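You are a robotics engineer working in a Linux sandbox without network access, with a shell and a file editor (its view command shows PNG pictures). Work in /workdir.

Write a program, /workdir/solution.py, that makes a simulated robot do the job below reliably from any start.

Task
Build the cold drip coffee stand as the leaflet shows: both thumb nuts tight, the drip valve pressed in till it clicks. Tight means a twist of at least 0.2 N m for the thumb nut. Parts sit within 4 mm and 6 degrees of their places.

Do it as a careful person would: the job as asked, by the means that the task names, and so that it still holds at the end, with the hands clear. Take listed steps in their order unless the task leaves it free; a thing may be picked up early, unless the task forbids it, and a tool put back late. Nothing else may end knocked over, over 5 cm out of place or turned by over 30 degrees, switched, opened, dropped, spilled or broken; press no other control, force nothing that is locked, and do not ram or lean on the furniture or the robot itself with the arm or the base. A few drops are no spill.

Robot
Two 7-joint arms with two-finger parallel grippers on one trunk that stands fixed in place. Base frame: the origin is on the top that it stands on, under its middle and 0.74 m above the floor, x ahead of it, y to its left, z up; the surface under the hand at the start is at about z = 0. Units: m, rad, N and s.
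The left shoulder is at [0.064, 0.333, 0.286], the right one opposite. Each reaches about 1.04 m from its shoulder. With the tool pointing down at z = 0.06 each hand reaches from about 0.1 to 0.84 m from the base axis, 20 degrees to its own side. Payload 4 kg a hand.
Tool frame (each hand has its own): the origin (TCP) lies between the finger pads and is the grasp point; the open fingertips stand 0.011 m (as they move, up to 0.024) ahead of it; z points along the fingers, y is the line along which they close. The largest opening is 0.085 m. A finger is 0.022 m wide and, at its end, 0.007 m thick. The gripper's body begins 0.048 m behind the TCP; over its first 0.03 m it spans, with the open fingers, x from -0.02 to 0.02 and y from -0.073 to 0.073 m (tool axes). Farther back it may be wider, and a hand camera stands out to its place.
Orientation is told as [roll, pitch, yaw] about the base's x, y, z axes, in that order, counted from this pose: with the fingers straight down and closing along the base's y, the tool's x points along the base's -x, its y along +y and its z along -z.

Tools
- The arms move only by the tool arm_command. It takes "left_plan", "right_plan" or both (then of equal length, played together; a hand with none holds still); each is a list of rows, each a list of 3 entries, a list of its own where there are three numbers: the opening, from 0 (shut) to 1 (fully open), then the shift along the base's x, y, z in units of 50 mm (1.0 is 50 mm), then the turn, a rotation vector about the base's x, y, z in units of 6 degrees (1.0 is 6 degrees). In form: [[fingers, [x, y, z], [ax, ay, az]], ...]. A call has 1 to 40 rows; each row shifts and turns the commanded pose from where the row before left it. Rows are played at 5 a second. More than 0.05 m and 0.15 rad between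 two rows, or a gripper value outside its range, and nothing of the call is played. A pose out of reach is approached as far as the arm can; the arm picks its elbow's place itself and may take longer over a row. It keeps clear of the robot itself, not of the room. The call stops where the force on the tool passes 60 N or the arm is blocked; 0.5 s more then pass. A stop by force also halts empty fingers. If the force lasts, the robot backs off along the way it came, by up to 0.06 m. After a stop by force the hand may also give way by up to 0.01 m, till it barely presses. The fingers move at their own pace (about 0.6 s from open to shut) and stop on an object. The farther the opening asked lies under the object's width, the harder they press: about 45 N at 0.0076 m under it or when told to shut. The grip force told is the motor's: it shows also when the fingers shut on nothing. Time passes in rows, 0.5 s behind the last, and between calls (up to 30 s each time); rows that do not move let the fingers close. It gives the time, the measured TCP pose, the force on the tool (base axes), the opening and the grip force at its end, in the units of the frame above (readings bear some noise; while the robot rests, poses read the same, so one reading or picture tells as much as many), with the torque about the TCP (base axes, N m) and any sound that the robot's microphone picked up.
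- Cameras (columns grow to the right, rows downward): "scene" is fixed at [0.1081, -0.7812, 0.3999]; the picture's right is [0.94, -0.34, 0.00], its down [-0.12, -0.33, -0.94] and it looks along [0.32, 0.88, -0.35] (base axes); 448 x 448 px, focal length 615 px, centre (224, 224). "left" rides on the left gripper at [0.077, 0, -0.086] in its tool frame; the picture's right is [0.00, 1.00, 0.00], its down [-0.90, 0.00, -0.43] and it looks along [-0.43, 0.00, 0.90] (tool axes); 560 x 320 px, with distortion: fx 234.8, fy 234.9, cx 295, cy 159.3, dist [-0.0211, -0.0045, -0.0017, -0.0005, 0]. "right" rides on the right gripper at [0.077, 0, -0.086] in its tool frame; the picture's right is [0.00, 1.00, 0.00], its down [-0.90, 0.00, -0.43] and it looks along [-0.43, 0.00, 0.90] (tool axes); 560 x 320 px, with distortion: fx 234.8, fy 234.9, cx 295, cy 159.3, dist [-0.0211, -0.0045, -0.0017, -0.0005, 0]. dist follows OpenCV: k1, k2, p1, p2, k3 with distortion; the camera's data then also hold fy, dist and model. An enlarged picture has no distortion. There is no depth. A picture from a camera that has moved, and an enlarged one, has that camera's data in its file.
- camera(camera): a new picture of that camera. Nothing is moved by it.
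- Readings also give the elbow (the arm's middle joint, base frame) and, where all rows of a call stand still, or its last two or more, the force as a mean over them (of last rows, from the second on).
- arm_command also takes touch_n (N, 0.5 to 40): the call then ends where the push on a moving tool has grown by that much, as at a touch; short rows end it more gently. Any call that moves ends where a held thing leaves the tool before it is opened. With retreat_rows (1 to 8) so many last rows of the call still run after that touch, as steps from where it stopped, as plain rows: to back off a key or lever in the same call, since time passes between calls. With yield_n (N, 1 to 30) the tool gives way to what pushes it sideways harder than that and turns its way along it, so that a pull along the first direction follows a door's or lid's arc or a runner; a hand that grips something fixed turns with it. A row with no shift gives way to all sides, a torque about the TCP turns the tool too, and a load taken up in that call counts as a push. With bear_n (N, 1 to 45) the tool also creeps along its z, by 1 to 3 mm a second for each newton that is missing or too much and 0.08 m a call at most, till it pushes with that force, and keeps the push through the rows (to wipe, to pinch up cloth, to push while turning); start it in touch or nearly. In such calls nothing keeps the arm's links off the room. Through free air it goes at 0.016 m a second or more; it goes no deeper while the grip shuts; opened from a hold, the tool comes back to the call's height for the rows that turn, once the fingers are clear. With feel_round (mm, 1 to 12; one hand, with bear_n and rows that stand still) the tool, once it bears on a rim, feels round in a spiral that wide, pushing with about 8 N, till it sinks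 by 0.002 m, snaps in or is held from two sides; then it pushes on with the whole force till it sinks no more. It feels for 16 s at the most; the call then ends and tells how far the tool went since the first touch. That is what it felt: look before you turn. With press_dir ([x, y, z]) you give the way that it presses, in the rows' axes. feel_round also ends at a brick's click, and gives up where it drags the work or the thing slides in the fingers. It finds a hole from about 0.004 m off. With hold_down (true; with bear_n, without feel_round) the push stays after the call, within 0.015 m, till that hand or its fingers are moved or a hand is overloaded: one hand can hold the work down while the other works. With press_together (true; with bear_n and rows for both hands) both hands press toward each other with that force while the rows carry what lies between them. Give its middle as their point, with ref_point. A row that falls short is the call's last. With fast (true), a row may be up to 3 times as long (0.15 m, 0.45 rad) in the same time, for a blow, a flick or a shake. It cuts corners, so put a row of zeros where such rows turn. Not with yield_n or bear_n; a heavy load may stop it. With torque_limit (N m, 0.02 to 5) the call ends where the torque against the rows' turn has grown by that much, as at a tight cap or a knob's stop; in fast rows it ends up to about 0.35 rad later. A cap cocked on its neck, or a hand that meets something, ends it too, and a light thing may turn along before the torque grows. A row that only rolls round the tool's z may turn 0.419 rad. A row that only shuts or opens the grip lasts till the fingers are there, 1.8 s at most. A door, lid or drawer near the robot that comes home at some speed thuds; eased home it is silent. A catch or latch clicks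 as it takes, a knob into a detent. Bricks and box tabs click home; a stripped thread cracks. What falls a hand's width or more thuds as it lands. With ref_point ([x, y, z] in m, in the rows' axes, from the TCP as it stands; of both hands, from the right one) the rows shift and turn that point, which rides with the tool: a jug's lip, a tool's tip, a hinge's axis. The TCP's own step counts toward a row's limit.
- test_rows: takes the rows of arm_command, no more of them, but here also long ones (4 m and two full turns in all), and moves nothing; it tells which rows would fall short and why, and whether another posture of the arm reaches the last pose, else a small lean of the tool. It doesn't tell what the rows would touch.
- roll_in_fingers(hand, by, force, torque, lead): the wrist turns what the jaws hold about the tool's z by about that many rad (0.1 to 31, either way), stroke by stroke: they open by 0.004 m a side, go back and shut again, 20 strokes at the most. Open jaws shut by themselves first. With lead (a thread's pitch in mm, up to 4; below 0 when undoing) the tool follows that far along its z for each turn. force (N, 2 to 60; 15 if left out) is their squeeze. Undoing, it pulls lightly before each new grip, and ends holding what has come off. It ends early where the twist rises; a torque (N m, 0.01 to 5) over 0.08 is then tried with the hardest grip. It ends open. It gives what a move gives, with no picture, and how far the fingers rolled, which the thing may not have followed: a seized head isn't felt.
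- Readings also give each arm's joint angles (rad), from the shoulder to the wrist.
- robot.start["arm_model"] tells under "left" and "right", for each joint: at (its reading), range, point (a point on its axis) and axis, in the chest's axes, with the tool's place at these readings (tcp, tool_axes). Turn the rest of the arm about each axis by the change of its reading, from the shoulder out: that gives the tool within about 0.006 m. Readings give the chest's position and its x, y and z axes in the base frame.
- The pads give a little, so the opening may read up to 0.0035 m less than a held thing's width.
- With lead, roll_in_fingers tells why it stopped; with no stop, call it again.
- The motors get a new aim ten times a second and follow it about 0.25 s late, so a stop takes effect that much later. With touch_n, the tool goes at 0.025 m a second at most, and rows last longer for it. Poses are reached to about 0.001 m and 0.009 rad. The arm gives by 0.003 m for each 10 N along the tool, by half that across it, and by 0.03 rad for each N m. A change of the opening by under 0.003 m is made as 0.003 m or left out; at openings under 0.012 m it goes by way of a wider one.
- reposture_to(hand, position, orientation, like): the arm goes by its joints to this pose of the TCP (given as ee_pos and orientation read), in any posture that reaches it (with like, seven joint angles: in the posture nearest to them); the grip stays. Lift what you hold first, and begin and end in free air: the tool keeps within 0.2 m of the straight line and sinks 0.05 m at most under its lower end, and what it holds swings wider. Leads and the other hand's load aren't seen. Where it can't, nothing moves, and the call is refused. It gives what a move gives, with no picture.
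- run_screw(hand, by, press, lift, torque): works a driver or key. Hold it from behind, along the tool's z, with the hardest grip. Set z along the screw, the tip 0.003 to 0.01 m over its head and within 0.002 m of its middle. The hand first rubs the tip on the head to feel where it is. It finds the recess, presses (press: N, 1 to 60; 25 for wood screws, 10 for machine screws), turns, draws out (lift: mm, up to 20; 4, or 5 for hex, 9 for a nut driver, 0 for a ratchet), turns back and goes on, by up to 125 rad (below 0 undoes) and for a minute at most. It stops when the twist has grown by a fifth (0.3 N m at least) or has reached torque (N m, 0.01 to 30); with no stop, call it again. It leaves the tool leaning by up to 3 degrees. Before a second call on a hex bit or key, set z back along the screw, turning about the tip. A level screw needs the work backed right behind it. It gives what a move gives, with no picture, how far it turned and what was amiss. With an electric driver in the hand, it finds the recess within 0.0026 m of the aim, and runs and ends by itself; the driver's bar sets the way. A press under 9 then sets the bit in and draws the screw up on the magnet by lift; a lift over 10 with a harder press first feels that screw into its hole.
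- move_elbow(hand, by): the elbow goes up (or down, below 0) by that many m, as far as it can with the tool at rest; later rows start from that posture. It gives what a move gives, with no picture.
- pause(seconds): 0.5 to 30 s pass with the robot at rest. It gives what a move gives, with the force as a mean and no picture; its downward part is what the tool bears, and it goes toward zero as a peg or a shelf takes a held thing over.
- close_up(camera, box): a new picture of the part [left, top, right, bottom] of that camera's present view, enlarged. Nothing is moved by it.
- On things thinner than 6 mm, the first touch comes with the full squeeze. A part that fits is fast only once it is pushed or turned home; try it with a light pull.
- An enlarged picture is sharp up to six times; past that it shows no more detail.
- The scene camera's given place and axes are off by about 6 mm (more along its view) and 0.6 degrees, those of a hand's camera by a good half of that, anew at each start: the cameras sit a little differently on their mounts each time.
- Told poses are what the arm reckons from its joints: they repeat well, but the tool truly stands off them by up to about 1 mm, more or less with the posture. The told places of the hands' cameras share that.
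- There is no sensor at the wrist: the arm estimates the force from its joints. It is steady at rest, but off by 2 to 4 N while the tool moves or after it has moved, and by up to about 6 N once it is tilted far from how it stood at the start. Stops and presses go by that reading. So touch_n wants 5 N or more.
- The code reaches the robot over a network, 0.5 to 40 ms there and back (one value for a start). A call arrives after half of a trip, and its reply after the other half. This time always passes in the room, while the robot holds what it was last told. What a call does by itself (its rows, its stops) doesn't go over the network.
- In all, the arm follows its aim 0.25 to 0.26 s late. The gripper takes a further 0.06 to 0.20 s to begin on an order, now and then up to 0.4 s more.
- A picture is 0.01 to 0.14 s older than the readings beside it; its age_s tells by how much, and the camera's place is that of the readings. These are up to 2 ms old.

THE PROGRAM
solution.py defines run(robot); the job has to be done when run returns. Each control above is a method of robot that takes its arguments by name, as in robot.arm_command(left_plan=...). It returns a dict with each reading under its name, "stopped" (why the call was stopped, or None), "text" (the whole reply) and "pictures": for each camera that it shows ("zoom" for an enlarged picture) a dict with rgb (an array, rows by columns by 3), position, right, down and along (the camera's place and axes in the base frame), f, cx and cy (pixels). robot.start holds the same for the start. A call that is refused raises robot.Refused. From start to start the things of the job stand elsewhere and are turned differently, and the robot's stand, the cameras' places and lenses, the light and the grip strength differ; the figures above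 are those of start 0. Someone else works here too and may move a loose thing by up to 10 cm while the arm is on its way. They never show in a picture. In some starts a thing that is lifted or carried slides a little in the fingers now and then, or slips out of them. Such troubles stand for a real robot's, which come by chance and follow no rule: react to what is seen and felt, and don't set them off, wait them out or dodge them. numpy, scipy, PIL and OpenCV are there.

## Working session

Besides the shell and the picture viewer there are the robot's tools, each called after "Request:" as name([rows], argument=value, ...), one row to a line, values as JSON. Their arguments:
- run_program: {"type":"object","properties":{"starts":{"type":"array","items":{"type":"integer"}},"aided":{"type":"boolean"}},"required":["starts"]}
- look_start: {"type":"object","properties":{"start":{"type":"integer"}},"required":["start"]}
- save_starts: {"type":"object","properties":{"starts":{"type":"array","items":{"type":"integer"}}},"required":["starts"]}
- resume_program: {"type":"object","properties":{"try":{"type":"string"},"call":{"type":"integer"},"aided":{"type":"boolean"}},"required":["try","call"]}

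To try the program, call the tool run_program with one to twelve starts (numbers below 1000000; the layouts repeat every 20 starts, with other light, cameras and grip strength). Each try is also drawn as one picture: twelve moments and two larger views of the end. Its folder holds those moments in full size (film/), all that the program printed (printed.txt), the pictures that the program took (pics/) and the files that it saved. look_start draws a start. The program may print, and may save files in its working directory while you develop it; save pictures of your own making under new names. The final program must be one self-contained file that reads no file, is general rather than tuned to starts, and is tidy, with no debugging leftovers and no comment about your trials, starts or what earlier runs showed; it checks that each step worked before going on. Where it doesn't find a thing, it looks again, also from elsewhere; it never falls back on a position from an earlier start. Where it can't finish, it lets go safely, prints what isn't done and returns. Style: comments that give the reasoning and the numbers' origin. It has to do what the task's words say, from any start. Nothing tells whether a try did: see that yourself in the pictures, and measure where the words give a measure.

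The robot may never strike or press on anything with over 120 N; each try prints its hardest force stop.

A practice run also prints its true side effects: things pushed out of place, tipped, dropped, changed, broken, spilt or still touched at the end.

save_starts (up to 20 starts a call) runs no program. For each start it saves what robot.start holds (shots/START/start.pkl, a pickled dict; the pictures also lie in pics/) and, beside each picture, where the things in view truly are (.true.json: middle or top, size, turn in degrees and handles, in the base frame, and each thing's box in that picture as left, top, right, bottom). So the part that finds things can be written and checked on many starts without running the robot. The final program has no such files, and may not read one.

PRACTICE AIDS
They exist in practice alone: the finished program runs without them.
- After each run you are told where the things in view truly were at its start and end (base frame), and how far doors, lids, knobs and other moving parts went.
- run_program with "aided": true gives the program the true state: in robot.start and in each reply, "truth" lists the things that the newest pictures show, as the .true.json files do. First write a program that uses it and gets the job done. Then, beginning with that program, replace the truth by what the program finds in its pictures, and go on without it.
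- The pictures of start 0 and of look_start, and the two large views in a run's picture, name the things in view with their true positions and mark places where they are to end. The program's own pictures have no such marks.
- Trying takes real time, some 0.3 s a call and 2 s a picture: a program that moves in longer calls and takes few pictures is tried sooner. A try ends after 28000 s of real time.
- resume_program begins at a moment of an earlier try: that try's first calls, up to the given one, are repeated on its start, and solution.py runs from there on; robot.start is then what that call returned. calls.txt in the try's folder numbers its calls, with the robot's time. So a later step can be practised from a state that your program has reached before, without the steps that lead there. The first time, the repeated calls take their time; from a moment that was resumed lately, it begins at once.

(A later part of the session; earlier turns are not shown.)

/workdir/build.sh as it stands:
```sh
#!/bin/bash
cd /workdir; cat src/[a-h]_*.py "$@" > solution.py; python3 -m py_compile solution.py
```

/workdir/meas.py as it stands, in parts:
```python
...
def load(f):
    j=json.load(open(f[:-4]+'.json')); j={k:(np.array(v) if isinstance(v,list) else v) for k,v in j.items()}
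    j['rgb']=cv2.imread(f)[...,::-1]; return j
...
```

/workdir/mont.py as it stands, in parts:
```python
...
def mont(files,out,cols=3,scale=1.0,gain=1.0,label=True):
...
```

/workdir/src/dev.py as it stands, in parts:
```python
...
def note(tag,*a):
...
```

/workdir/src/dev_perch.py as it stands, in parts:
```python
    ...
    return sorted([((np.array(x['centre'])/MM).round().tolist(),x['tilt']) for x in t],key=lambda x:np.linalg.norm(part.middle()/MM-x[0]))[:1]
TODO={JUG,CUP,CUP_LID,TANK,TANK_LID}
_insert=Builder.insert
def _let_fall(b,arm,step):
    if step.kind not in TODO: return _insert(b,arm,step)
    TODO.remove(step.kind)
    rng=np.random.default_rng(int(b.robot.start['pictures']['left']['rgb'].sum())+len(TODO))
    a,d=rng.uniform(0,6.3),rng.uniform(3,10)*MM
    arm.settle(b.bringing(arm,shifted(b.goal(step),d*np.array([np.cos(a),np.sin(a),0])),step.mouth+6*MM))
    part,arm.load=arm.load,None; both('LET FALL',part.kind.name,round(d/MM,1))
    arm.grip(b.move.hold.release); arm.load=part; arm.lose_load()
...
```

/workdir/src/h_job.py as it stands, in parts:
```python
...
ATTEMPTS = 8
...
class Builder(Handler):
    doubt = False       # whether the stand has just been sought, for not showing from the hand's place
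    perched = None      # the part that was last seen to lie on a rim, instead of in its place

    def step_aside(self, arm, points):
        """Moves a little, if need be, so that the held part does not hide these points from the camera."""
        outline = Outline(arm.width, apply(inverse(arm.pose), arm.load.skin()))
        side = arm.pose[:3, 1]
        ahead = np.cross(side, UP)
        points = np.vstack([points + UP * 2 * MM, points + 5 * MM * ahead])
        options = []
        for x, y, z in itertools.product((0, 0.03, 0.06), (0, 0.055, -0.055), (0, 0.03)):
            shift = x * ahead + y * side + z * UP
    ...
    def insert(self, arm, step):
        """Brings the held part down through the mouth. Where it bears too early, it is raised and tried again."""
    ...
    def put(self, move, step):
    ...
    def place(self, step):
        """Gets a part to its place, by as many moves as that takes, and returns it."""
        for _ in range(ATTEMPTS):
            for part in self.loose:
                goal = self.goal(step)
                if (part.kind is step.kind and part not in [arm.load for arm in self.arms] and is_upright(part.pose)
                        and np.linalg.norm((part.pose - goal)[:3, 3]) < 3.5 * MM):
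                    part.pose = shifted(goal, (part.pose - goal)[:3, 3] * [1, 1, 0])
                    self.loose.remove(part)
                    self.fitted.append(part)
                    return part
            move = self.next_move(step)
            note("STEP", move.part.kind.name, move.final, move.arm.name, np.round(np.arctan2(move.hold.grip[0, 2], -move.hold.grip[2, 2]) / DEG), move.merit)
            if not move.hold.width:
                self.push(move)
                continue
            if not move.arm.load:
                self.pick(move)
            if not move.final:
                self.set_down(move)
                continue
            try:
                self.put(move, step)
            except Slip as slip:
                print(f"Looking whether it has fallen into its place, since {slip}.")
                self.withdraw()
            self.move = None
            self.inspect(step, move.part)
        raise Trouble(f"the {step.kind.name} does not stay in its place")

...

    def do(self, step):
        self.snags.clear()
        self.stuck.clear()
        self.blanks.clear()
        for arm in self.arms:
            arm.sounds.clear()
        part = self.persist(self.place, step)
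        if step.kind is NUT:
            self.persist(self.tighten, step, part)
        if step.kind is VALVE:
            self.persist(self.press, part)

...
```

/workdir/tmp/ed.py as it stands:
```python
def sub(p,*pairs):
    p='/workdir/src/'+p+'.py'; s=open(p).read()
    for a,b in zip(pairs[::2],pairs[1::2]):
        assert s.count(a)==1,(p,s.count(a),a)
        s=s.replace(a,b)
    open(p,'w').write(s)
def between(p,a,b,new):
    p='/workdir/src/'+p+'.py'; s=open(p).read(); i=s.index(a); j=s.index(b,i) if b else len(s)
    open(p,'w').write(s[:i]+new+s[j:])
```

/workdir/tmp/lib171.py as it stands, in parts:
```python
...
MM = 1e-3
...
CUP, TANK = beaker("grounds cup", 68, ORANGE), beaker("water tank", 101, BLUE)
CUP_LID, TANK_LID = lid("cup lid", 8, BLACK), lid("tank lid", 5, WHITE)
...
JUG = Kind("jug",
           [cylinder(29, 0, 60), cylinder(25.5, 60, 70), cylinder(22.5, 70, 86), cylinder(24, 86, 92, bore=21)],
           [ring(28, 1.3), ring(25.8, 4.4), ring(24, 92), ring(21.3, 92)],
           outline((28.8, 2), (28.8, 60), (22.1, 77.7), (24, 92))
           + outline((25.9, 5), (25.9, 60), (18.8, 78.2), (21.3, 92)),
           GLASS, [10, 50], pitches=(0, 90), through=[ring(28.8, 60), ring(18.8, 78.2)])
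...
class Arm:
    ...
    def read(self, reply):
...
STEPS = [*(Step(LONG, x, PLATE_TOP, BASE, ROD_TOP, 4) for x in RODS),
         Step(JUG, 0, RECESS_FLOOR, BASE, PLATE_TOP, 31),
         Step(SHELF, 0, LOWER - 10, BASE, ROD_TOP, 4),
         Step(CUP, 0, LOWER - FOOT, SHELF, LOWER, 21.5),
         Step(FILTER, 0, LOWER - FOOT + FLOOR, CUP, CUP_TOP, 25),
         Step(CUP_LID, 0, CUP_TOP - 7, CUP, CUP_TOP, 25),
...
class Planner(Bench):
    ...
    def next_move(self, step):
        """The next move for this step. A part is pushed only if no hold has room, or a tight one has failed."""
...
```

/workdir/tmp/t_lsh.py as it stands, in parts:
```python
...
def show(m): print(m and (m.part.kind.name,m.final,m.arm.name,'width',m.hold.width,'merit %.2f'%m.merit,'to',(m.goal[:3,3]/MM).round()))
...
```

Request:
run_program(starts=[11,0,5,14], aided=true)

```text
start 11: the program ran to its end; ended at 2187 s after 929 calls; force stops 0; side effects: none; picture: runs/041_start11/film.png
truly, at the start (base frame, m): stand base middle [0.203, 0.153, 0.132], turned -135.0 degrees; long sleeve middle [0.434, 0.447, 0.07], turned -93.0 degrees; short sleeve middle [0.429, 0.347, 0.053], turned -93.0 degrees; stand shelf middle [0.255, 0.392, 0.017], turned -87.0 degrees; long sleeve middle [0.431, 0.397, 0.07], turned -93.0 degrees; short sleeve middle [0.427, 0.297, 0.053], turned -93.0 degrees; stand shelf middle [0.345, 0.397, 0.017], turned -87.0 degrees; coffee jug middle [0.405, 0.104, 0.046], turned -76.0 degrees; grounds cup middle [0.251, -0.323, 0.034], turned 94.0 degrees; water tank middle [0.366, -0.147, 0.051], turned 160.0 degrees; steel filter middle [0.451, 0.197, 0.023], turned -61.0 degrees; cup lid middle [0.18, -0.037, 0.008], turned -176.0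 degrees; tank lid middle [0.394, -0.007, 0.008], turned 22.0 degrees; thumb nut middle [0.136, 0.435, 0.007], turned 22.0 degrees; thumb nut middle [0.23, 0.534, 0.007], turned -124.0 degrees; drip valve middle [0.462, -0.1, 0.066], turned -101.0 degrees
truly, at the end (base frame, m): stand base middle [0.204, 0.154, 0.132], turned -135.0 degrees; long sleeve middle [0.154, 0.103, 0.082], turned -7.0 degrees; short sleeve middle [0.154, 0.104, 0.194], turned 12.0 degrees; stand shelf middle [0.204, 0.153, 0.242], turned -134.0 degrees; long sleeve middle [0.253, 0.203, 0.082], turned -57.0 degrees; short sleeve middle [0.253, 0.203, 0.194], turned 63.0 degrees; stand shelf middle [0.204, 0.153, 0.147], turned -135.0 degrees; coffee jug middle [0.205, 0.154, 0.062], turned -59.0 degrees; water tank middle [0.203, 0.153, 0.281], turned -159.0 degrees; steel filter middle [0.203, 0.153, 0.178], turned -35.0 degrees; tank lid middle [0.203, 0.153, 0.332], turned -34.0 degrees; thumb nut middle [0.253, 0.203, 0.254], turned 13.0 degrees; thumb nut middle [0.155, 0.104, 0.254], turned -163.0 degrees; drip valve middle [0.203, 0.153, 0.296], turned 4.0 degrees; yellow lid middle [0.3, -0.728, 0.02], turned -90.0 degrees; red lid middle [0.296, -0.813, 0.02], turned -90.0 degrees
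edge 0.747
0 1 LET FALL jug 6.1
Looking whether it has fallen into its place, since the jug has slipped in the fingers.
  seen jug [204.0, 152.0, 62.0] 0 true [([205.0, 153.0, 62.0], 0)]
2 3 LET FALL grounds cup 9.6
Looking whether it has fallen into its place, since the grounds cup has slipped in the fingers.
  seen grounds cup [203.0, 152.0, 170.0] 0 true [([203.0, 152.0, 170.0], 0)]
4 5 Looking again, since the cup lid is not where it was.
LET FALL cup lid 8.5
Looking whether it has fallen into its place, since the cup lid has slipped in the fingers.
  PERCHED cup lid [-0.36 -6.24  4.97] 8.84
  seen cup lid [203.0, 146.0, 209.0] 9 true [([202.0, 147.0, 210.0], 9)]
  seen cup lid [203.0, 152.0, 204.0] 0 true [([203.0, 152.0, 205.0], 0)]
6 7 8 9 10 11 LET FALL water tank 5.7
Looking whether it has fallen into its place, since the water tank has slipped in the fingers.
  seen water tank [203.0, 153.0, 281.0] 0 true [([203.0, 154.0, 281.0], 0)]
12 LET FALL tank lid 10.0
Looking whether it has fallen into its place, since the tank lid has slipped in the fingers.
  PERCHED tank lid [ 6.21 -4.76  4.95] 23.19
  seen tank lid [207.0, 150.0, 337.0] 23 true [([208.0, 151.0, 337.0], 23)]
  seen tank lid [203.0, 153.0, 332.0] 0 true [([203.0, 154.0, 332.0], 0)]
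13 14

start 0: the program ran to its end; ended at 2085 s after 847 calls; force stops 0; side effects: none; picture: runs/041_start0/film.png
truly, at the start (base frame, m): stand base middle [0.176, 0.121, 0.132], turned -128.0 degrees; long sleeve middle [0.587, 0.453, 0.07], turned -90.0 degrees; short sleeve middle [0.586, 0.353, 0.053], turned -90.0 degrees; stand shelf middle [0.395, 0.323, 0.017], turned -70.0 degrees; long sleeve middle [0.586, 0.403, 0.07], turned -90.0 degrees; short sleeve middle [0.586, 0.303, 0.053], turned -90.0 degrees; stand shelf middle [0.48, 0.353, 0.017], turned -70.0 degrees; coffee jug middle [0.462, 0.129, 0.046], turned 176.0 degrees; grounds cup middle [0.384, -0.002, 0.034], turned 121.0 degrees; water tank middle [0.445, -0.126, 0.051], turned 133.0 degrees; steel filter middle [0.345, 0.188, 0.023], turned 168.0 degrees; cup lid middle [0.465, -0.277, 0.008], turned 30.0 degrees; tank lid middle [0.294, -0.246, 0.008], turned -179.0 degrees; thumb nut middle [0.291, 0.389, 0.007], turned 1.0 degrees; thumb nut middle [0.33, 0.615, 0.007], turned 122.0 degrees; drip valve middle [0.488, -0.019, 0.066], turned -90.0 degrees
truly, at the end (base frame, m): stand base middle [0.176, 0.121, 0.132], turned -128.0 degrees; long sleeve middle [0.133, 0.066, 0.082], turned 173.0 degrees; short sleeve middle [0.218, 0.176, 0.194], turned -148.0 degrees; stand shelf middle [0.176, 0.121, 0.242], turned -128.0 degrees; long sleeve middle [0.219, 0.176, 0.082], turned -27.0 degrees; short sleeve middle [0.133, 0.066, 0.194], turned -169.0 degrees; stand shelf middle [0.176, 0.121, 0.147], turned -128.0 degrees; coffee jug middle [0.177, 0.121, 0.062], turned -52.0 degrees; grounds cup middle [0.175, 0.12, 0.17], turned -125.0 degrees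; water tank middle [0.175, 0.12, 0.281], turned 178.0 degrees; steel filter middle [0.176, 0.12, 0.178], turned -170.0 degrees; cup lid middle [0.175, 0.12, 0.204], turned 160.0 degrees; tank lid middle [0.176, 0.119, 0.332], turned -65.0 degrees; thumb nut middle [0.133, 0.066, 0.254], turned 117.0 degrees; thumb nut middle [0.219, 0.176, 0.254], turned 148.0 degrees; drip valve middle [0.175, 0.12, 0.296], turned 54.0 degrees
edge 0.800
0 1 LET FALL jug 3.9
Looking whether it has fallen into its place, since the jug has slipped in the fingers.
  seen jug [176.0, 121.0, 62.0] 0 true [([176.0, 120.0, 62.0], 0)]
2 3 LET FALL grounds cup 7.7
Looking whether it has fallen into its place, since the grounds cup has slipped in the fingers.
  seen grounds cup [175.0, 121.0, 169.0] 0 true [([175.0, 120.0, 170.0], 0)]
4 5 LET FALL cup lid 6.2
Looking whether it has fallen into its place, since the cup lid has slipped in the fingers.
  seen cup lid [174.0, 121.0, 204.0] 0 true [([175.0, 120.0, 205.0], 0)]
6 7 8 9 10 11 LET FALL water tank 6.2
Looking whether it has fallen into its place, since the water tank has slipped in the fingers.
  seen water tank [174.0, 122.0, 281.0] 0 true [([175.0, 121.0, 281.0], 0)]
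12 LET FALL tank lid 9.4
Looking whether it has fallen into its place, since the tank lid has slipped in the fingers.
  PERCHED tank lid [-2.03 -3.15  2.7 ] 12.15
  seen tank lid [173.0, 120.0, 335.0] 12 true [([174.0, 119.0, 336.0], 13)]
  seen tank lid [175.0, 122.0, 332.0] 0 true [([175.0, 121.0, 332.0], 0)]
13 14

start 5: the program ran to its end; ended at 2278 s after 928 calls; force stops 0; side effects: none; picture: runs/041_start5/film.png
truly, at the start (base frame, m): stand base middle [0.317, 0.018, 0.132], turned -27.0 degrees; long sleeve middle [0.395, 0.315, 0.07], turned -88.0 degrees; short sleeve middle [0.398, 0.215, 0.053], turned -88.0 degrees; stand shelf middle [0.161, 0.312, 0.017], turned -98.0 degrees; long sleeve middle [0.396, 0.265, 0.07], turned -88.0 degrees; short sleeve middle [0.399, 0.166, 0.053], turned -88.0 degrees; stand shelf middle [0.25, 0.3, 0.017], turned -98.0 degrees; coffee jug middle [0.127, -0.015, 0.046], turned -104.0 degrees; grounds cup middle [0.215, -0.342, 0.034], turned 70.0 degrees; water tank middle [0.188, -0.155, 0.051], turned 169.0 degrees; steel filter middle [0.323, -0.28, 0.023], turned -143.0 degrees; cup lid middle [0.047, -0.214, 0.008], turned -171.0 degrees; tank lid middle [0.465, -0.346, 0.008], turned -36.0 degrees; thumb nut middle [0.497, 0.34, 0.007], turned -50.0 degrees; thumb nut middle [0.526, 0.398, 0.007], turned -7.0 degrees; drip valve middle [0.383, -0.149, 0.066], turned -101.0 degrees
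truly, at the end (base frame, m): stand base middle [0.316, 0.019, 0.132], turned -27.0 degrees; long sleeve middle [0.255, 0.051, 0.082], turned -105.0 degrees; short sleeve middle [0.254, 0.05, 0.194], turned 50.0 degrees; stand shelf middle [0.317, 0.019, 0.147], turned 153.0 degrees; long sleeve middle [0.379, -0.013, 0.082], turned -160.0 degrees; short sleeve middle [0.379, -0.013, 0.194], turned 130.0 degrees; stand shelf middle [0.316, 0.018, 0.242], turned 153.0 degrees; coffee jug middle [0.317, 0.019, 0.065], turned -13.0 degrees; grounds cup middle [0.317, 0.02, 0.17], turned 176.0 degrees; water tank middle [0.316, 0.019, 0.281], turned -42.0 degrees; steel filter middle [0.317, 0.02, 0.178], turned -19.0 degrees; cup lid middle [0.317, 0.02, 0.204], turned -23.0 degrees; tank lid middle [0.316, 0.019, 0.332], turned -20.0 degrees; thumb nut middle [0.254, 0.05, 0.254], turned 50.0 degrees; thumb nut middle [0.379, -0.013, 0.254], turned 69.0 degrees; drip valve middle [0.316, 0.019, 0.296], turned -168.0 degrees
edge 0.707
0 1 LET FALL jug 8.5
Looking whether it has fallen into its place, since the jug has slipped in the fingers.
  seen jug [317.0, 18.0, 63.0] 0 true [([318.0, 19.0, 65.0], 8)]
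2 Looking again, since the shelf is not where it was.
3 LET FALL grounds cup 4.8
Looking whether it has fallen into its place, since the grounds cup has slipped in the fingers.
  seen grounds cup [317.0, 20.0, 170.0] 0 true [([317.0, 20.0, 170.0], 0)]
4 5 LET FALL cup lid 4.6
Looking whether it has fallen into its place, since the cup lid has slipped in the fingers.
  seen cup lid [317.0, 20.0, 205.0] 0 true [([317.0, 19.0, 205.0], 0)]
6 Looking whether it has fallen into its place, since the short sleeve has slipped in the fingers.
Looking again, since the short sleeve does not show in its place.
7 8   SLID shelf 4.71
9 10 11 LET FALL water tank 8.6
Looking whether it has fallen into its place, since the water tank has slipped in the fingers.
  seen water tank [316.0, 19.0, 282.0] 0 true [([316.0, 19.0, 281.0], 0)]
12 LET FALL tank lid 7.9
Looking whether it has fallen into its place, since the tank lid has slipped in the fingers.
  PERCHED tank lid [-1.34 -5.3   4.  ] 14.75
  seen tank lid [315.0, 16.0, 336.0] 15 true [([315.0, 16.0, 336.0], 15)]
  seen tank lid [316.0, 20.0, 333.0] 0 true [([316.0, 19.0, 332.0], 0)]
13   SLID drip valve 3.93
14

start 14: the program ran to its end; ended at 1997 s after 826 calls; force stops 0; side effects: none; picture: runs/041_start14/film.png
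truly, at the start (base frame, m): stand base middle [0.145, 0.044, 0.132], turned 97.0 degrees; long sleeve middle [0.481, 0.429, 0.07], turned -94.0 degrees; short sleeve middle [0.475, 0.329, 0.053], turned -94.0 degrees; stand shelf middle [0.23, 0.267, 0.017], turned -116.0 degrees; long sleeve middle [0.478, 0.379, 0.07], turned -94.0 degrees; short sleeve middle [0.472, 0.279, 0.053], turned -94.0 degrees; stand shelf middle [0.31, 0.227, 0.017], turned -116.0 degrees; coffee jug middle [0.36, 0.056, 0.046], turned 19.0 degrees; grounds cup middle [0.182, -0.133, 0.034], turned -167.0 degrees; water tank middle [0.466, -0.264, 0.051], turned -172.0 degrees; steel filter middle [0.448, 0.039, 0.023], turned -107.0 degrees; cup lid middle [0.429, -0.374, 0.008], turned 120.0 degrees; tank lid middle [0.182, -0.374, 0.008], turned 5.0 degrees; thumb nut middle [0.446, 0.501, 0.007], turned 12.0 degrees; thumb nut middle [0.293, 0.449, 0.007], turned -72.0 degrees; drip valve middle [0.328, -0.156, 0.066], turned -79.0 degrees
truly, at the end (base frame, m): stand base middle [0.144, 0.045, 0.132], turned 97.0 degrees; long sleeve middle [0.136, 0.114, 0.082], turned -177.0 degrees; short sleeve middle [0.136, 0.114, 0.194], turned -157.0 degrees; stand shelf middle [0.144, 0.045, 0.242], turned -83.0 degrees; long sleeve middle [0.152, -0.025, 0.082], turned -169.0 degrees; short sleeve middle [0.153, -0.025, 0.194], turned -147.0 degrees; stand shelf middle [0.144, 0.045, 0.147], turned -83.0 degrees; coffee jug middle [0.145, 0.044, 0.065], turned -20.0 degrees; grounds cup middle [0.145, 0.045, 0.17], turned -70.0 degrees; water tank middle [0.145, 0.044, 0.281], turned -101.0 degrees; steel filter middle [0.145, 0.044, 0.178], turned -19.0 degrees; cup lid middle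 [0.144, 0.044, 0.204], turned -131.0 degrees; tank lid middle [0.146, 0.044, 0.332], turned -50.0 degrees; thumb nut middle [0.136, 0.114, 0.254], turned 23.0 degrees; thumb nut middle [0.153, -0.025, 0.254], turned 4.0 degrees; drip valve middle [0.145, 0.044, 0.296], turned -162.0 degrees
edge 0.755
0 1 LET FALL jug 7.5
Looking whether it has fallen into its place, since the jug has slipped in the fingers.
  seen jug [145.0, 45.0, 62.0] 0 true [([145.0, 44.0, 65.0], 7)]
2 3 LET FALL grounds cup 8.5
Looking whether it has fallen into its place, since the grounds cup has slipped in the fingers.
  seen grounds cup [145.0, 44.0, 169.0] 0 true [([145.0, 44.0, 170.0], 0)]
4 5 LET FALL cup lid 3.1
Looking whether it has fallen into its place, since the cup lid has slipped in the fingers.
  seen cup lid [145.0, 44.0, 205.0] 0 true [([145.0, 44.0, 205.0], 0)]
6 7 8 9 10 11 LET FALL water tank 6.4
Looking whether it has fallen into its place, since the water tank has slipped in the fingers.
  seen water tank [145.0, 45.0, 282.0] 0 true [([145.0, 45.0, 281.0], 0)]
12 LET FALL tank lid 4.5
Looking whether it has fallen into its place, since the tank lid has slipped in the fingers.
  PERCHED tank lid [5.8  1.15 4.03] 15.61
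  seen tank lid [149.0, 46.0, 336.0] 16 true [([149.0, 46.0, 337.0], 16)]
  seen tank lid [146.0, 45.0, 333.0] 0 true [([146.0, 45.0, 332.0], 0)]
13   SLID drip valve 4.09
14
```

```bash
cd /workdir && for n in 11 0 5 14; do echo == $n; grep -A12 "LET FALL jug" runs/041_start$n/notes.txt | grep -v TEXT | cut -c1-200 | head -8; done; for n in 11 0 5 14; do grep "perch " runs/041_start$n/notes.txt | awk '{printf "%s/%s ", $2,$4}'; echo; done
python3 - <<'E'
import pickle,cv2,numpy as np,sys
sys.path.insert(0,'/workdir'); from mont import mont
ims=[]
for n in (5,14,11):
    L=[r for r in pickle.load(open(f'/workdir/runs/041_start{n}/log.pkl','rb')) if r['tag']=='inspect' and r['things'][0][0]=='jug']
    ims+=[np.ascontiguousarray(r['view']['rgb'][...,::-1]) for r in L[:2]]
mont(ims,'/workdir/tmp/m.png',2,1.4,1.3)
E
```

```text
== 11
LET FALL jug 6.1
  posture right [ 0.84  0.61  0.63  1.15 -0.27  1.5  -1.74] [ 0.54 -1.99] [ 78.64 -24.   -15.31]
     elbow [ 0.91  0.59  0.49  1.15 -0.19  1.49 -1.8 ] [ 60.94 -20.3   -9.31] [-0.87  0.74 -0.64]
     repost [ 1.17  0.54 -0.01  1.16  0.08  1.48 -2.  ] [ 3.54 -1.1  -0.41] [-0.27  0.04 -0.74]
  posture right [ 1.58 -0.03 -0.58  2.12  0.44  0.65  2.27] [-0.01  2.25] [ 9.28 -4.34  0.54]
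     repost [ 1.22 -0.02 -0.22  2.12  0.46  0.64  2.25] [ 5.28 -3.24  0.44] [-0.05 -0.31 -0.33]
  #32 inspect stand+: sup 0.73 n 1127 shift [-0.93 -0.74 -0.22] turn [-0.05  0.06  0.22] views 2
  perch 0.57 486 0.63 480 [-2.11 -4.87 -3.09] 5.23
== 0
LET FALL jug 3.9
  posture right [ 0.74  0.55  0.76  1.3  -0.29  1.44 -1.67] [ 0.44 -1.97] [ 96.64 -24.71 -19.81]
     elbow [ 1.01  0.46  0.28  1.31 -0.04  1.41 -1.87] [ 35.54 -12.81  -2.61] [ 0.45 -0.17 -0.62]
  posture right [ 1.16 -0.12 -0.12  2.21  0.41  0.62  2.33] [-0.11  2.3 ] [ 9.56 -6.43  0.08]
  #32 inspect stand+: sup 0.68 n 1108 shift [-1.04 -0.03 -0.36] turn [ 0.01 -0.01  0.18] views 2
  perch 0.52 482 0.53 480 [-1.4  -7.69 -3.1 ] 6.04
  #34 inspect jug: sup 0.52 n 482 shift [ 0.84 -0.3  -0.48] turn [0. 0. 0.] views 2
  seen jug [176.0, 121.0, 62.0] 0 true [([176.0, 120.0, 62.0], 0)]
== 5
LET FALL jug 8.5
  posture left [-0.73  0.35 -0.05  1.46 -0.04  1.39  2.37] [0.35 2.39] [7.3  7.14 0.05]
  posture left [-1.68  0.39  0.27  1.62  0.39  1.37  1.08] [0.38 0.98] [-24.06  -3.92  -1.26]
     elbow [-1.68  0.39  0.27  1.62  0.39  1.37  1.08] [-24.06  -3.92  -1.26] [0.08 0.44 0.41]
  #32 inspect stand+: sup 0.74 n 1069 shift [0.06 0.23 0.14] turn [-0.    0.05  0.01] views 2
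  perch 0.49 486 0.51 580 [8.65 6.09 2.13] 8.28
  #34 inspect jug: sup 0.49 n 486 shift [ 0.18 -0.48  1.19] turn [0. 0. 0.] views 2
  seen jug [317.0, 18.0, 63.0] 0 true [([318.0, 19.0, 65.0], 8)]
== 14
LET FALL jug 7.5
  posture left [-0.68  0.08 -0.43  1.82 -0.04  1.28  2.04] [0.06 2.08] [14.81  9.09  0.19]
     repost [-1.02  0.06 -0.07  1.83 -0.07  1.29  2.08] [5.61 4.09 0.19] [-0.44  0.04 -0.08]
  posture left [-1.16  0.56  0.39  1.36 -0.33  1.78 -0.23] [ 0.54 -0.39] [-34.87 -27.7   -4.25]
     elbow [-1.16  0.56  0.39  1.36 -0.33  1.78 -0.23] [-34.87 -27.7   -4.25] [ 0.44 -0.21  0.69]
     repost [-0.92  0.54 -0.02  1.35 -0.2   1.73 -0.39] [ 6.03  4.3  -0.15] [-0.06 -0.11 -0.41]
  #32 inspect stand+: sup 0.73 n 1129 shift [-0.5  -0.27  0.03] turn [ 0.06  0.06 -0.11] views 2
  perch 0.38 486 0.43 641 [-2.34 -6.71  2.11] 7.76
0.72/0.72 0.67/0.68 0.57/0.63 0.76/0.76 0.58/0.61 0.79/0.78 0.58/0.80 0.75/0.75 0.78/0.78 0.76/0.51 0.79/0.80 0.85/0.86 0.82/0.83 0.61/0.62 0.39/0.83 0.83/0.82 0.81/0.81 
0.71/0.72 0.72/0.73 0.52/0.53 0.73/0.73 0.53/0.53 0.81/0.79 0.70/0.71 0.82/0.84 0.78/0.78 0.80/0.81 0.88/0.88 0.76/0.76 0.60/0.60 0.33/0.73 0.77/0.77 0.80/0.80 
0.70/0.71 0.66/0.71 0.49/0.51 0.78/0.78 0.59/0.58 0.77/0.71 0.80/0.80 0.39/0.45 0.77/0.78 0.78/0.80 0.80/0.81 0.83/0.83 0.81/0.80 0.62/0.62 0.44/0.77 0.85/0.85 0.83/0.84 
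0.71/0.73 0.66/0.59 0.38/0.43 0.72/0.72 0.61/0.62 0.74/0.74 0.66/0.66 0.64/0.64 0.78/0.79 0.69/0.71 0.82/0.83 0.80/0.80 0.61/0.62 0.43/0.75 0.76/0.76 0.76/0.77 
```

View /workdir/tmp/m.png

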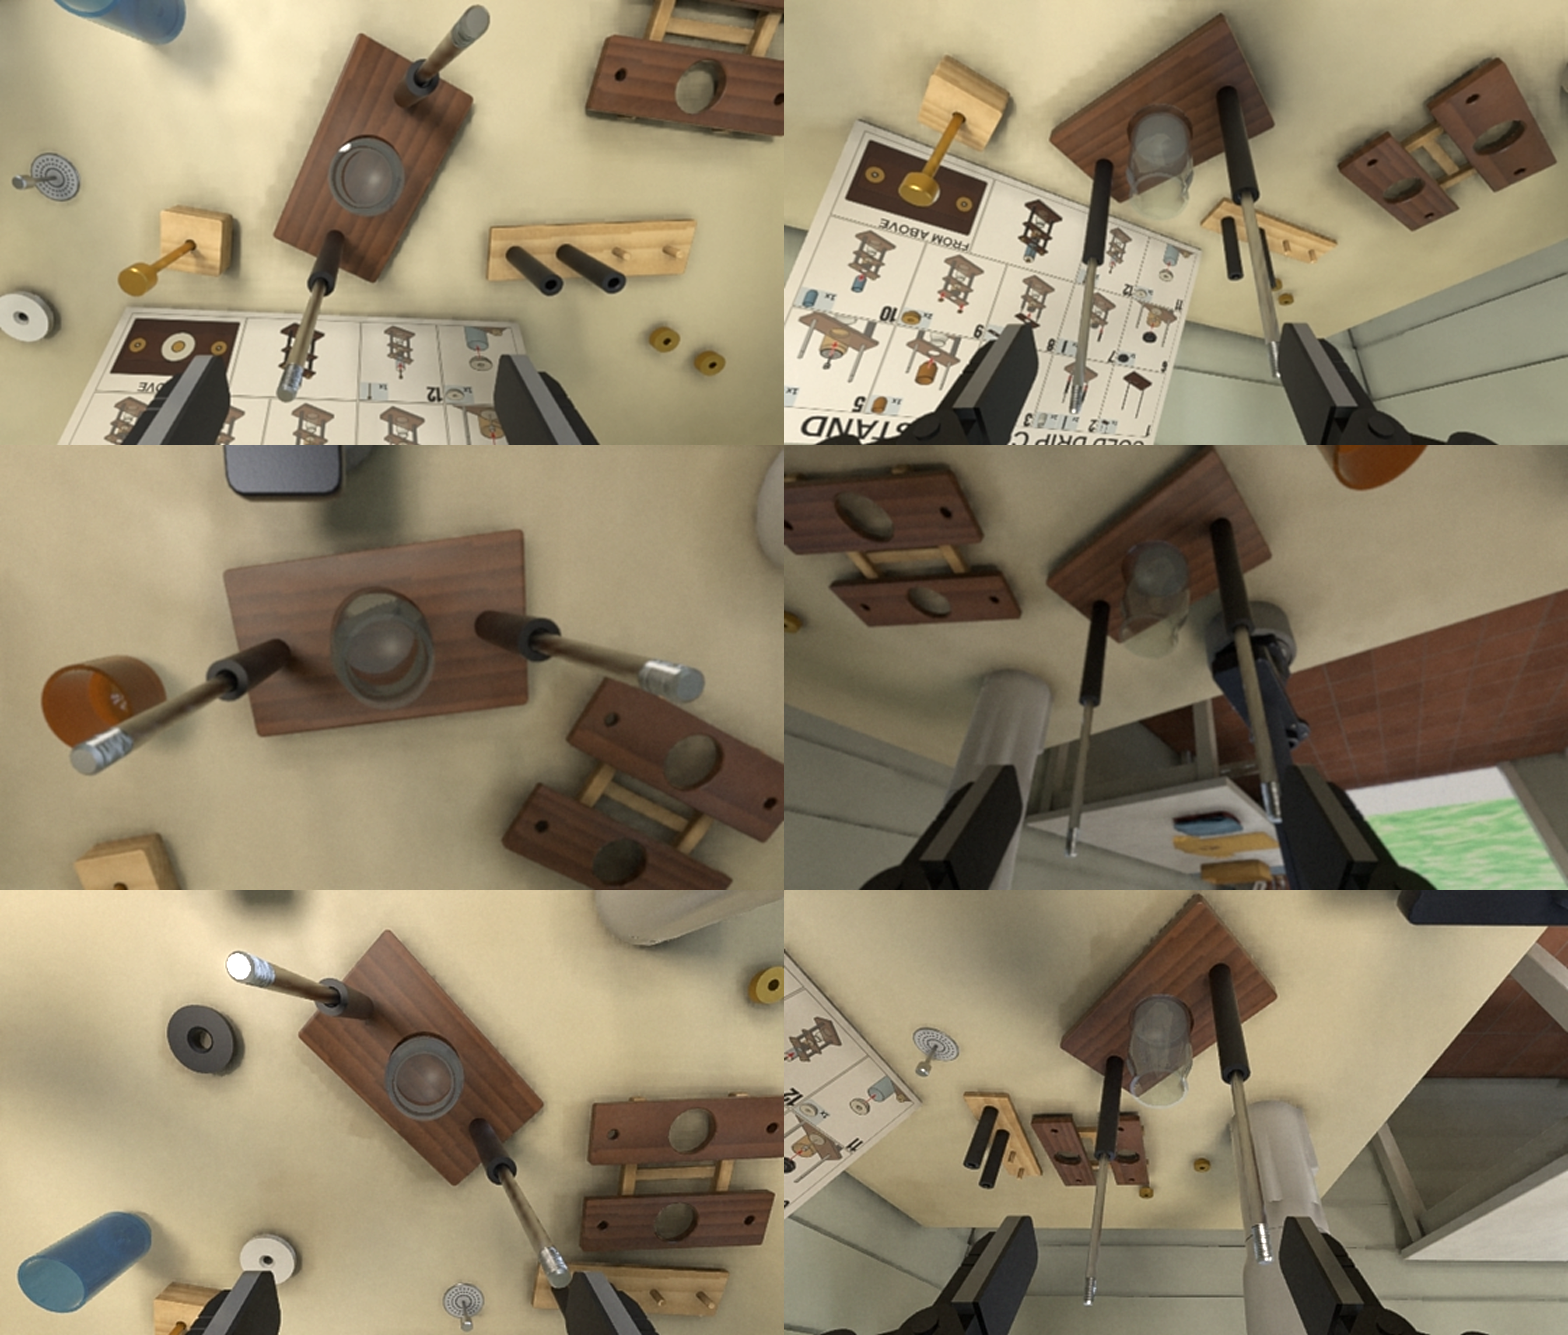

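```bash
cd /workdir && python3 - <<'E'
import sys; sys.path.insert(0,'tmp')
from ed import *
sub('h_job','''instead of in its place
''','''instead of in its place
    felt = False        # whether the last move ended with its part felt to bear in its place
''','''        """Gets a part to its place, by as many moves as that takes, and returns it."""
        for _ in range(ATTEMPTS):
            for part in self.loose:
''','''        """Gets a part to its place, by as many moves as that takes, and returns it.

        In a shallow seat, as those of jug and lids are, a part can lie cocked by less than the pictures
        show. So one that has fallen in there is taken up again, and seated by feel.
        """
        deep = step.mouth - step.bears > 8 * MM
        for _ in range(ATTEMPTS):
            for part in self.loose if deep or self.felt else []:
''','''            move = self.next_move(step)
''','''            move, self.felt = self.next_move(step), False
''','''                self.put(move, step)
''','''                self.put(move, step)
                self.felt = True
''','''    def do(self, step):
''','''    def do(self, step):
        self.felt = False
''')
s=open('src/dev_perch.py').read()
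s=s.replace("TODO={JUG,CUP,CUP_LID,TANK,TANK_LID}","TODO=[JUG,JUG,CUP_LID,CUP_LID]").replace("rng.uniform(3,10)*MM","rng.uniform(*((7,10) if step.kind is JUG else (5,13)))*MM")
s+='''
def _short(b,robot):
    for k,step in enumerate(STEPS[:7]):
        note('STATE',b,k); b.do(step); print(k,end=' ')
PROBE=_short
'''
open('src/dev_perch2.py','w').write(s)
E
./build.sh src/dev.py src/dev_perch2.py
```

```text
(no output)
```

Request:
run_program(starts=[5,14,2,17], aided=true)

```text
start 5: the program ran to its end; ended at 1304 s after 554 calls; force stops 0; side effects: none; picture: runs/042_start5/film.png
truly, at the start (base frame, m): stand base middle [0.317, 0.018, 0.132], turned -27.0 degrees; long sleeve middle [0.395, 0.315, 0.07], turned -88.0 degrees; short sleeve middle [0.398, 0.215, 0.053], turned -88.0 degrees; stand shelf middle [0.161, 0.312, 0.017], turned -98.0 degrees; long sleeve middle [0.396, 0.265, 0.07], turned -88.0 degrees; short sleeve middle [0.399, 0.166, 0.053], turned -88.0 degrees; stand shelf middle [0.25, 0.3, 0.017], turned -98.0 degrees; coffee jug middle [0.127, -0.015, 0.046], turned -104.0 degrees; grounds cup middle [0.215, -0.342, 0.034], turned 70.0 degrees; water tank middle [0.188, -0.155, 0.051], turned 169.0 degrees; steel filter middle [0.323, -0.28, 0.023], turned -143.0 degrees; cup lid middle [0.047, -0.214, 0.008], turned -171.0 degrees; tank lid middle [0.465, -0.346, 0.008], turned -36.0 degrees; thumb nut middle [0.497, 0.34, 0.007], turned -50.0 degrees; thumb nut middle [0.526, 0.398, 0.007], turned -7.0 degrees; drip valve middle [0.383, -0.149, 0.066], turned -101.0 degrees
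truly, at the end (base frame, m): stand base middle [0.317, 0.018, 0.132], turned -27.0 degrees; long sleeve middle [0.254, 0.049, 0.082], turned -105.0 degrees; short sleeve middle [0.398, 0.216, 0.053], turned -88.0 degrees; stand shelf middle [0.161, 0.312, 0.017], turned -98.0 degrees; long sleeve middle [0.38, -0.013, 0.082], turned -158.0 degrees; short sleeve middle [0.399, 0.166, 0.053], turned -88.0 degrees; stand shelf middle [0.25, 0.3, 0.017], turned -98.0 degrees; coffee jug middle [0.318, 0.021, 0.066], turned 138.0 degrees; grounds cup middle [0.215, -0.342, 0.034], turned 70.0 degrees; water tank middle [0.187, -0.155, 0.051], turned 169.0 degrees; steel filter middle [0.323, -0.28, 0.023], turned -143.0 degrees; cup lid middle [0.047, -0.214, 0.008], turned -171.0 degrees; tank lid middle [0.465, -0.346, 0.008], turned -36.0 degrees; thumb nut middle [0.497, 0.34, 0.007], turned -50.0 degrees; thumb nut middle [0.526, 0.398, 0.007], turned -7.0 degrees; drip valve middle [0.383, -0.149, 0.066], turned -101.0 degrees
edge 0.707
0 1 Looking whether it has fallen into its place, since the jug has slipped in the fingers.
  seen jug [0.0, 0.0, -954.0] 0 true [([257.0, -138.0, 28.0], 91)]
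Looking again, since the jug does not show in its place.
Looking again, since the jug has slipped in the fingers.
Looking again, since the jug is not where it was.
LET FALL jug 7.8
Looking whether it has fallen into its place, since the jug has slipped in the fingers.
  seen jug [316.0, 18.0, 63.0] 0 true [([318.0, 18.0, 65.0], 7)]
LET FALL jug 7.7
Looking whether it has fallen into its place, since the jug has slipped in the fingers.
  seen jug [316.0, 18.0, 61.0] 0 true [([318.0, 21.0, 66.0], 9)]
Looking again, since the jug is not where it was.
Looking again, since no hand finds room to fit the jug.
Looking again, since no hand finds room to fit the jug.
Looking again, since no hand finds room to fit the jug.
ENDED Trouble('no hand finds room to fit the jug')

start 14: the program ran to its end; ended at 953 s after 477 calls; force stops 0; side effects: none; picture: runs/042_start14/film.png
truly, at the start (base frame, m): stand base middle [0.145, 0.044, 0.132], turned 97.0 degrees; long sleeve middle [0.481, 0.429, 0.07], turned -94.0 degrees; short sleeve middle [0.475, 0.329, 0.053], turned -94.0 degrees; stand shelf middle [0.23, 0.267, 0.017], turned -116.0 degrees; long sleeve middle [0.478, 0.379, 0.07], turned -94.0 degrees; short sleeve middle [0.472, 0.279, 0.053], turned -94.0 degrees; stand shelf middle [0.31, 0.227, 0.017], turned -116.0 degrees; coffee jug middle [0.36, 0.056, 0.046], turned 19.0 degrees; grounds cup middle [0.182, -0.133, 0.034], turned -167.0 degrees; water tank middle [0.466, -0.264, 0.051], turned -172.0 degrees; steel filter middle [0.448, 0.039, 0.023], turned -107.0 degrees; cup lid middle [0.429, -0.374, 0.008], turned 120.0 degrees; tank lid middle [0.182, -0.374, 0.008], turned 5.0 degrees; thumb nut middle [0.446,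 0.501, 0.007], turned 12.0 degrees; thumb nut middle [0.293, 0.449, 0.007], turned -72.0 degrees; drip valve middle [0.328, -0.156, 0.066], turned -79.0 degrees
truly, at the end (base frame, m): stand base middle [0.145, 0.044, 0.132], turned 97.0 degrees; long sleeve middle [0.136, 0.114, 0.082], turned -176.0 degrees; short sleeve middle [0.475, 0.329, 0.053], turned -94.0 degrees; stand shelf middle [0.145, 0.045, 0.147], turned -83.0 degrees; long sleeve middle [0.154, -0.025, 0.082], turned -167.0 degrees; short sleeve middle [0.472, 0.279, 0.053], turned -94.0 degrees; stand shelf middle [0.31, 0.227, 0.017], turned -116.0 degrees; coffee jug middle [0.144, 0.044, 0.062], turned -19.0 degrees; grounds cup middle [0.146, 0.044, 0.17], turned -71.0 degrees; water tank middle [0.466, -0.264, 0.051], turned -172.0 degrees; steel filter middle [0.147, 0.044, 0.179], turned -19.0 degrees; cup lid middle [0.146, 0.044, 0.205], turned -129.0 degrees; tank lid middle [0.182, -0.374, 0.008], turned 5.0 degrees; thumb nut middle [0.446, 0.501, 0.007], turned 12.0 degrees; thumb nut middle [0.293, 0.449, 0.007], turned -72.0 degrees; drip valve middle [0.328, -0.156, 0.066], turned -79.0 degrees
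edge 0.752
0 1 LET FALL jug 9.3
Looking whether it has fallen into its place, since the jug has slipped in the fingers.
  seen jug [145.0, 44.0, 63.0] 0 true [([146.0, 45.0, 65.0], 8)]
  SLID jug 8.77
LET FALL jug 7.0
Looking whether it has fallen into its place, since the jug has slipped in the fingers.
  seen jug [144.0, 45.0, 63.0] 0 true [([145.0, 45.0, 65.0], 7)]
  SLID jug 6.28
  seen jug [145.0, 44.0, 62.0] 0 true [([144.0, 44.0, 62.0], 0)]
2 3   seen grounds cup [147.0, 44.0, 169.0] 0 true [([146.0, 44.0, 170.0], 0)]
4 5 LET FALL cup lid 8.9
Looking whether it has fallen into its place, since the cup lid has slipped in the fingers.
  seen cup lid [146.0, 46.0, 208.0] 0 true [([145.0, 46.0, 209.0], 6)]
  SLID cup lid 3.17
LET FALL cup lid 6.8
Looking whether it has fallen into its place, since the cup lid has slipped in the fingers.
  seen cup lid [146.0, 44.0, 204.0] 0 true [([146.0, 44.0, 205.0], 0)]
  seen cup lid [147.0, 44.0, 204.0] 0 true [([146.0, 44.0, 205.0], 0)]
6

start 2: the program ran to its end; ended at 1196 s after 550 calls; force stops 0; side effects: none; picture: runs/042_start2/film.png
truly, at the start (base frame, m): stand base middle [0.321, -0.059, 0.132], turned -173.0 degrees; long sleeve middle [0.455, 0.357, 0.07], turned -83.0 degrees; short sleeve middle [0.466, 0.258, 0.053], turned -83.0 degrees; stand shelf middle [0.163, 0.209, 0.017], turned -99.0 degrees; long sleeve middle [0.46, 0.307, 0.07], turned -83.0 degrees; short sleeve middle [0.472, 0.208, 0.053], turned -83.0 degrees; grounds cup middle [0.239, -0.349, 0.034], turned 146.0 degrees; water tank middle [0.384, -0.192, 0.051], turned -21.0 degrees; steel filter middle [0.409, 0.064, 0.023], turned 10.0 degrees; cup lid middle [0.347, -0.402, 0.008], turned 154.0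 degrees; tank lid middle [0.176, -0.468, 0.008], turned -9.0 degrees; thumb nut middle [0.564, 0.345, 0.007], turned 109.0 degrees; drip valve middle [0.362, -0.288, 0.066], turned -83.0 degrees; leaflet middle [0.618, -0.064, 0.133], turned -89.0 degrees; valve holder middle [0.36, -0.287, 0.016], turned -83.0 degrees
truly, at the end (base frame, m): stand base middle [0.321, -0.059, 0.132], turned -173.0 degrees; long sleeve middle [0.391, -0.05, 0.082], turned -106.0 degrees; short sleeve middle [0.466, 0.258, 0.053], turned -83.0 degrees; stand shelf middle [0.322, -0.059, 0.147], turned -173.0 degrees; long sleeve middle [0.252, -0.068, 0.082], turned 54.0 degrees; short sleeve middle [0.472, 0.208, 0.053], turned -83.0 degrees; stand shelf middle [0.252, 0.195, 0.017], turned -99.0 degrees; coffee jug middle [0.322, -0.058, 0.062], turned 81.0 degrees; grounds cup middle [0.322, -0.059, 0.17], turned -107.0 degrees; water tank middle [0.384, -0.192, 0.051], turned -21.0 degrees; steel filter middle [0.323, -0.059, 0.179], turned 17.0 degrees; cup lid middle [0.322, -0.059, 0.205], turned -68.0 degrees; tank lid middle [0.176, -0.468, 0.008], turned -9.0 degrees; thumb nut middle [0.206, 0.046, 0.007], turned -66.0 degrees; thumb nut middle [0.564, 0.345, 0.007], turned 109.0 degrees; drip valve middle [0.362, -0.288, 0.066], turned -83.0 degrees
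edge 0.742
0 1 Looking again, since the jug is not where it was.
LET FALL jug 9.2
Looking whether it has fallen into its place, since the jug has slipped in the fingers.
  seen jug [321.0, -58.0, 63.0] 0 true [([320.0, -59.0, 65.0], 8)]
  SLID jug 5.74
LET FALL jug 8.9
Looking whether it has fallen into its place, since the jug has slipped in the fingers.
  seen jug [322.0, -59.0, 63.0] 0 true [([323.0, -59.0, 65.0], 8)]
  SLID jug 8.86
  seen jug [322.0, -58.0, 62.0] 0 true [([322.0, -58.0, 62.0], 0)]
2 3   seen grounds cup [322.0, -58.0, 170.0] 0 true [([322.0, -59.0, 170.0], 0)]
4 5 LET FALL cup lid 11.6
Looking whether it has fallen into its place, since the cup lid has slipped in the fingers.
  PERCHED cup lid [-6.07 -7.12  5.87] 10.46
  seen cup lid [318.0, -64.0, 210.0] 10 true [([317.0, -65.0, 211.0], 10)]
LET FALL cup lid 12.7
Looking whether it has fallen into its place, since the cup lid has slipped in the fingers.
  PERCHED cup lid [-14.25  -1.31   6.91] 0.23
  seen cup lid [309.0, -59.0, 211.0] 0 true [([309.0, -60.0, 212.0], 0)]
  seen cup lid [322.0, -58.0, 204.0] 0 true [([322.0, -59.0, 205.0], 0)]
6

start 17: the program ran to its end; ended at 1098 s after 523 calls; force stops 0; side effects: none; picture: runs/042_start17/film.png
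truly, at the start (base frame, m): stand base middle [0.166, 0.006, 0.132], turned 101.0 degrees; long sleeve middle [0.495, 0.274, 0.07], turned -96.0 degrees; short sleeve middle [0.485, 0.174, 0.053], turned -96.0 degrees; stand shelf middle [0.241, 0.312, 0.017], turned -104.0 degrees; long sleeve middle [0.49, 0.224, 0.07], turned -96.0 degrees; short sleeve middle [0.479, 0.125, 0.053], turned -96.0 degrees; stand shelf middle [0.329, 0.291, 0.017], turned -104.0 degrees; coffee jug middle [0.446, 0.029, 0.046], turned 92.0 degrees; grounds cup middle [0.342, -0.245, 0.034], turned 22.0 degrees; water tank middle [0.345, -0.385, 0.051], turned -52.0 degrees; steel filter middle [0.178, -0.154, 0.023], turned 92.0 degrees; cup lid middle [0.487, -0.265, 0.008], turned -59.0 degrees; tank lid middle [0.231, -0.281, 0.008], turned -67.0 degrees; thumb nut middle [0.378, 0.488, 0.007], turned 89.0 degrees; thumb nut middle [0.202, 0.464, 0.007], turned 110.0 degrees; drip valve middle [0.374, -0.155, 0.066], turned -86.0 degrees
truly, at the end (base frame, m): stand base middle [0.166, 0.006, 0.132], turned 101.0 degrees; long sleeve middle [0.153, 0.076, 0.082], turned -156.0 degrees; short sleeve middle [0.485, 0.174, 0.053], turned -96.0 degrees; stand shelf middle [0.166, 0.007, 0.147], turned -79.0 degrees; long sleeve middle [0.179, -0.062, 0.082], turned -135.0 degrees; short sleeve middle [0.479, 0.124, 0.053], turned -96.0 degrees; stand shelf middle [0.329, 0.291, 0.017], turned -104.0 degrees; coffee jug middle [0.165, 0.006, 0.062], turned -124.0 degrees; grounds cup middle [0.167, 0.007, 0.17], turned 92.0 degrees; water tank middle [0.345, -0.385, 0.051], turned -52.0 degrees; steel filter middle [0.167, 0.007, 0.179], turned 152.0 degrees; cup lid middle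 [0.167, 0.008, 0.205], turned 40.0 degrees; tank lid middle [0.231, -0.281, 0.008], turned -67.0 degrees; thumb nut middle [0.378, 0.488, 0.007], turned 89.0 degrees; thumb nut middle [0.202, 0.464, 0.007], turned 110.0 degrees; drip valve middle [0.374, -0.155, 0.066], turned -86.0 degrees
edge 0.755
0 1 LET FALL jug 7.6
Looking whether it has fallen into its place, since the jug has slipped in the fingers.
  seen jug [166.0, 7.0, 62.0] 0 true [([166.0, 7.0, 65.0], 7)]
  SLID jug 8.02
LET FALL jug 7.8
Looking whether it has fallen into its place, since the jug has slipped in the fingers.
  seen jug [166.0, 7.0, 62.0] 0 true [([165.0, 7.0, 65.0], 7)]
  SLID jug 2.72
  seen jug [165.0, 7.0, 63.0] 0 true [([165.0, 6.0, 62.0], 0)]
2 3   seen grounds cup [167.0, 8.0, 170.0] 0 true [([167.0, 7.0, 170.0], 0)]
4 5 LET FALL cup lid 12.2
Looking whether it has fallen into its place, since the cup lid has slipped in the fingers.
  PERCHED cup lid [ 0.53 12.33  7.13] 8.81
  seen cup lid [167.0, 19.0, 212.0] 9 true [([167.0, 18.0, 211.0], 9)]
LET FALL cup lid 6.9
Looking whether it has fallen into its place, since the cup lid has slipped in the fingers.
  PERCHED cup lid [-0.68 -3.42  5.07] 7.86
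  seen cup lid [166.0, 5.0, 210.0] 8 true [([166.0, 4.0, 210.0], 7)]
  seen cup lid [167.0, 8.0, 205.0] 0 true [([167.0, 8.0, 205.0], 0)]
6
```

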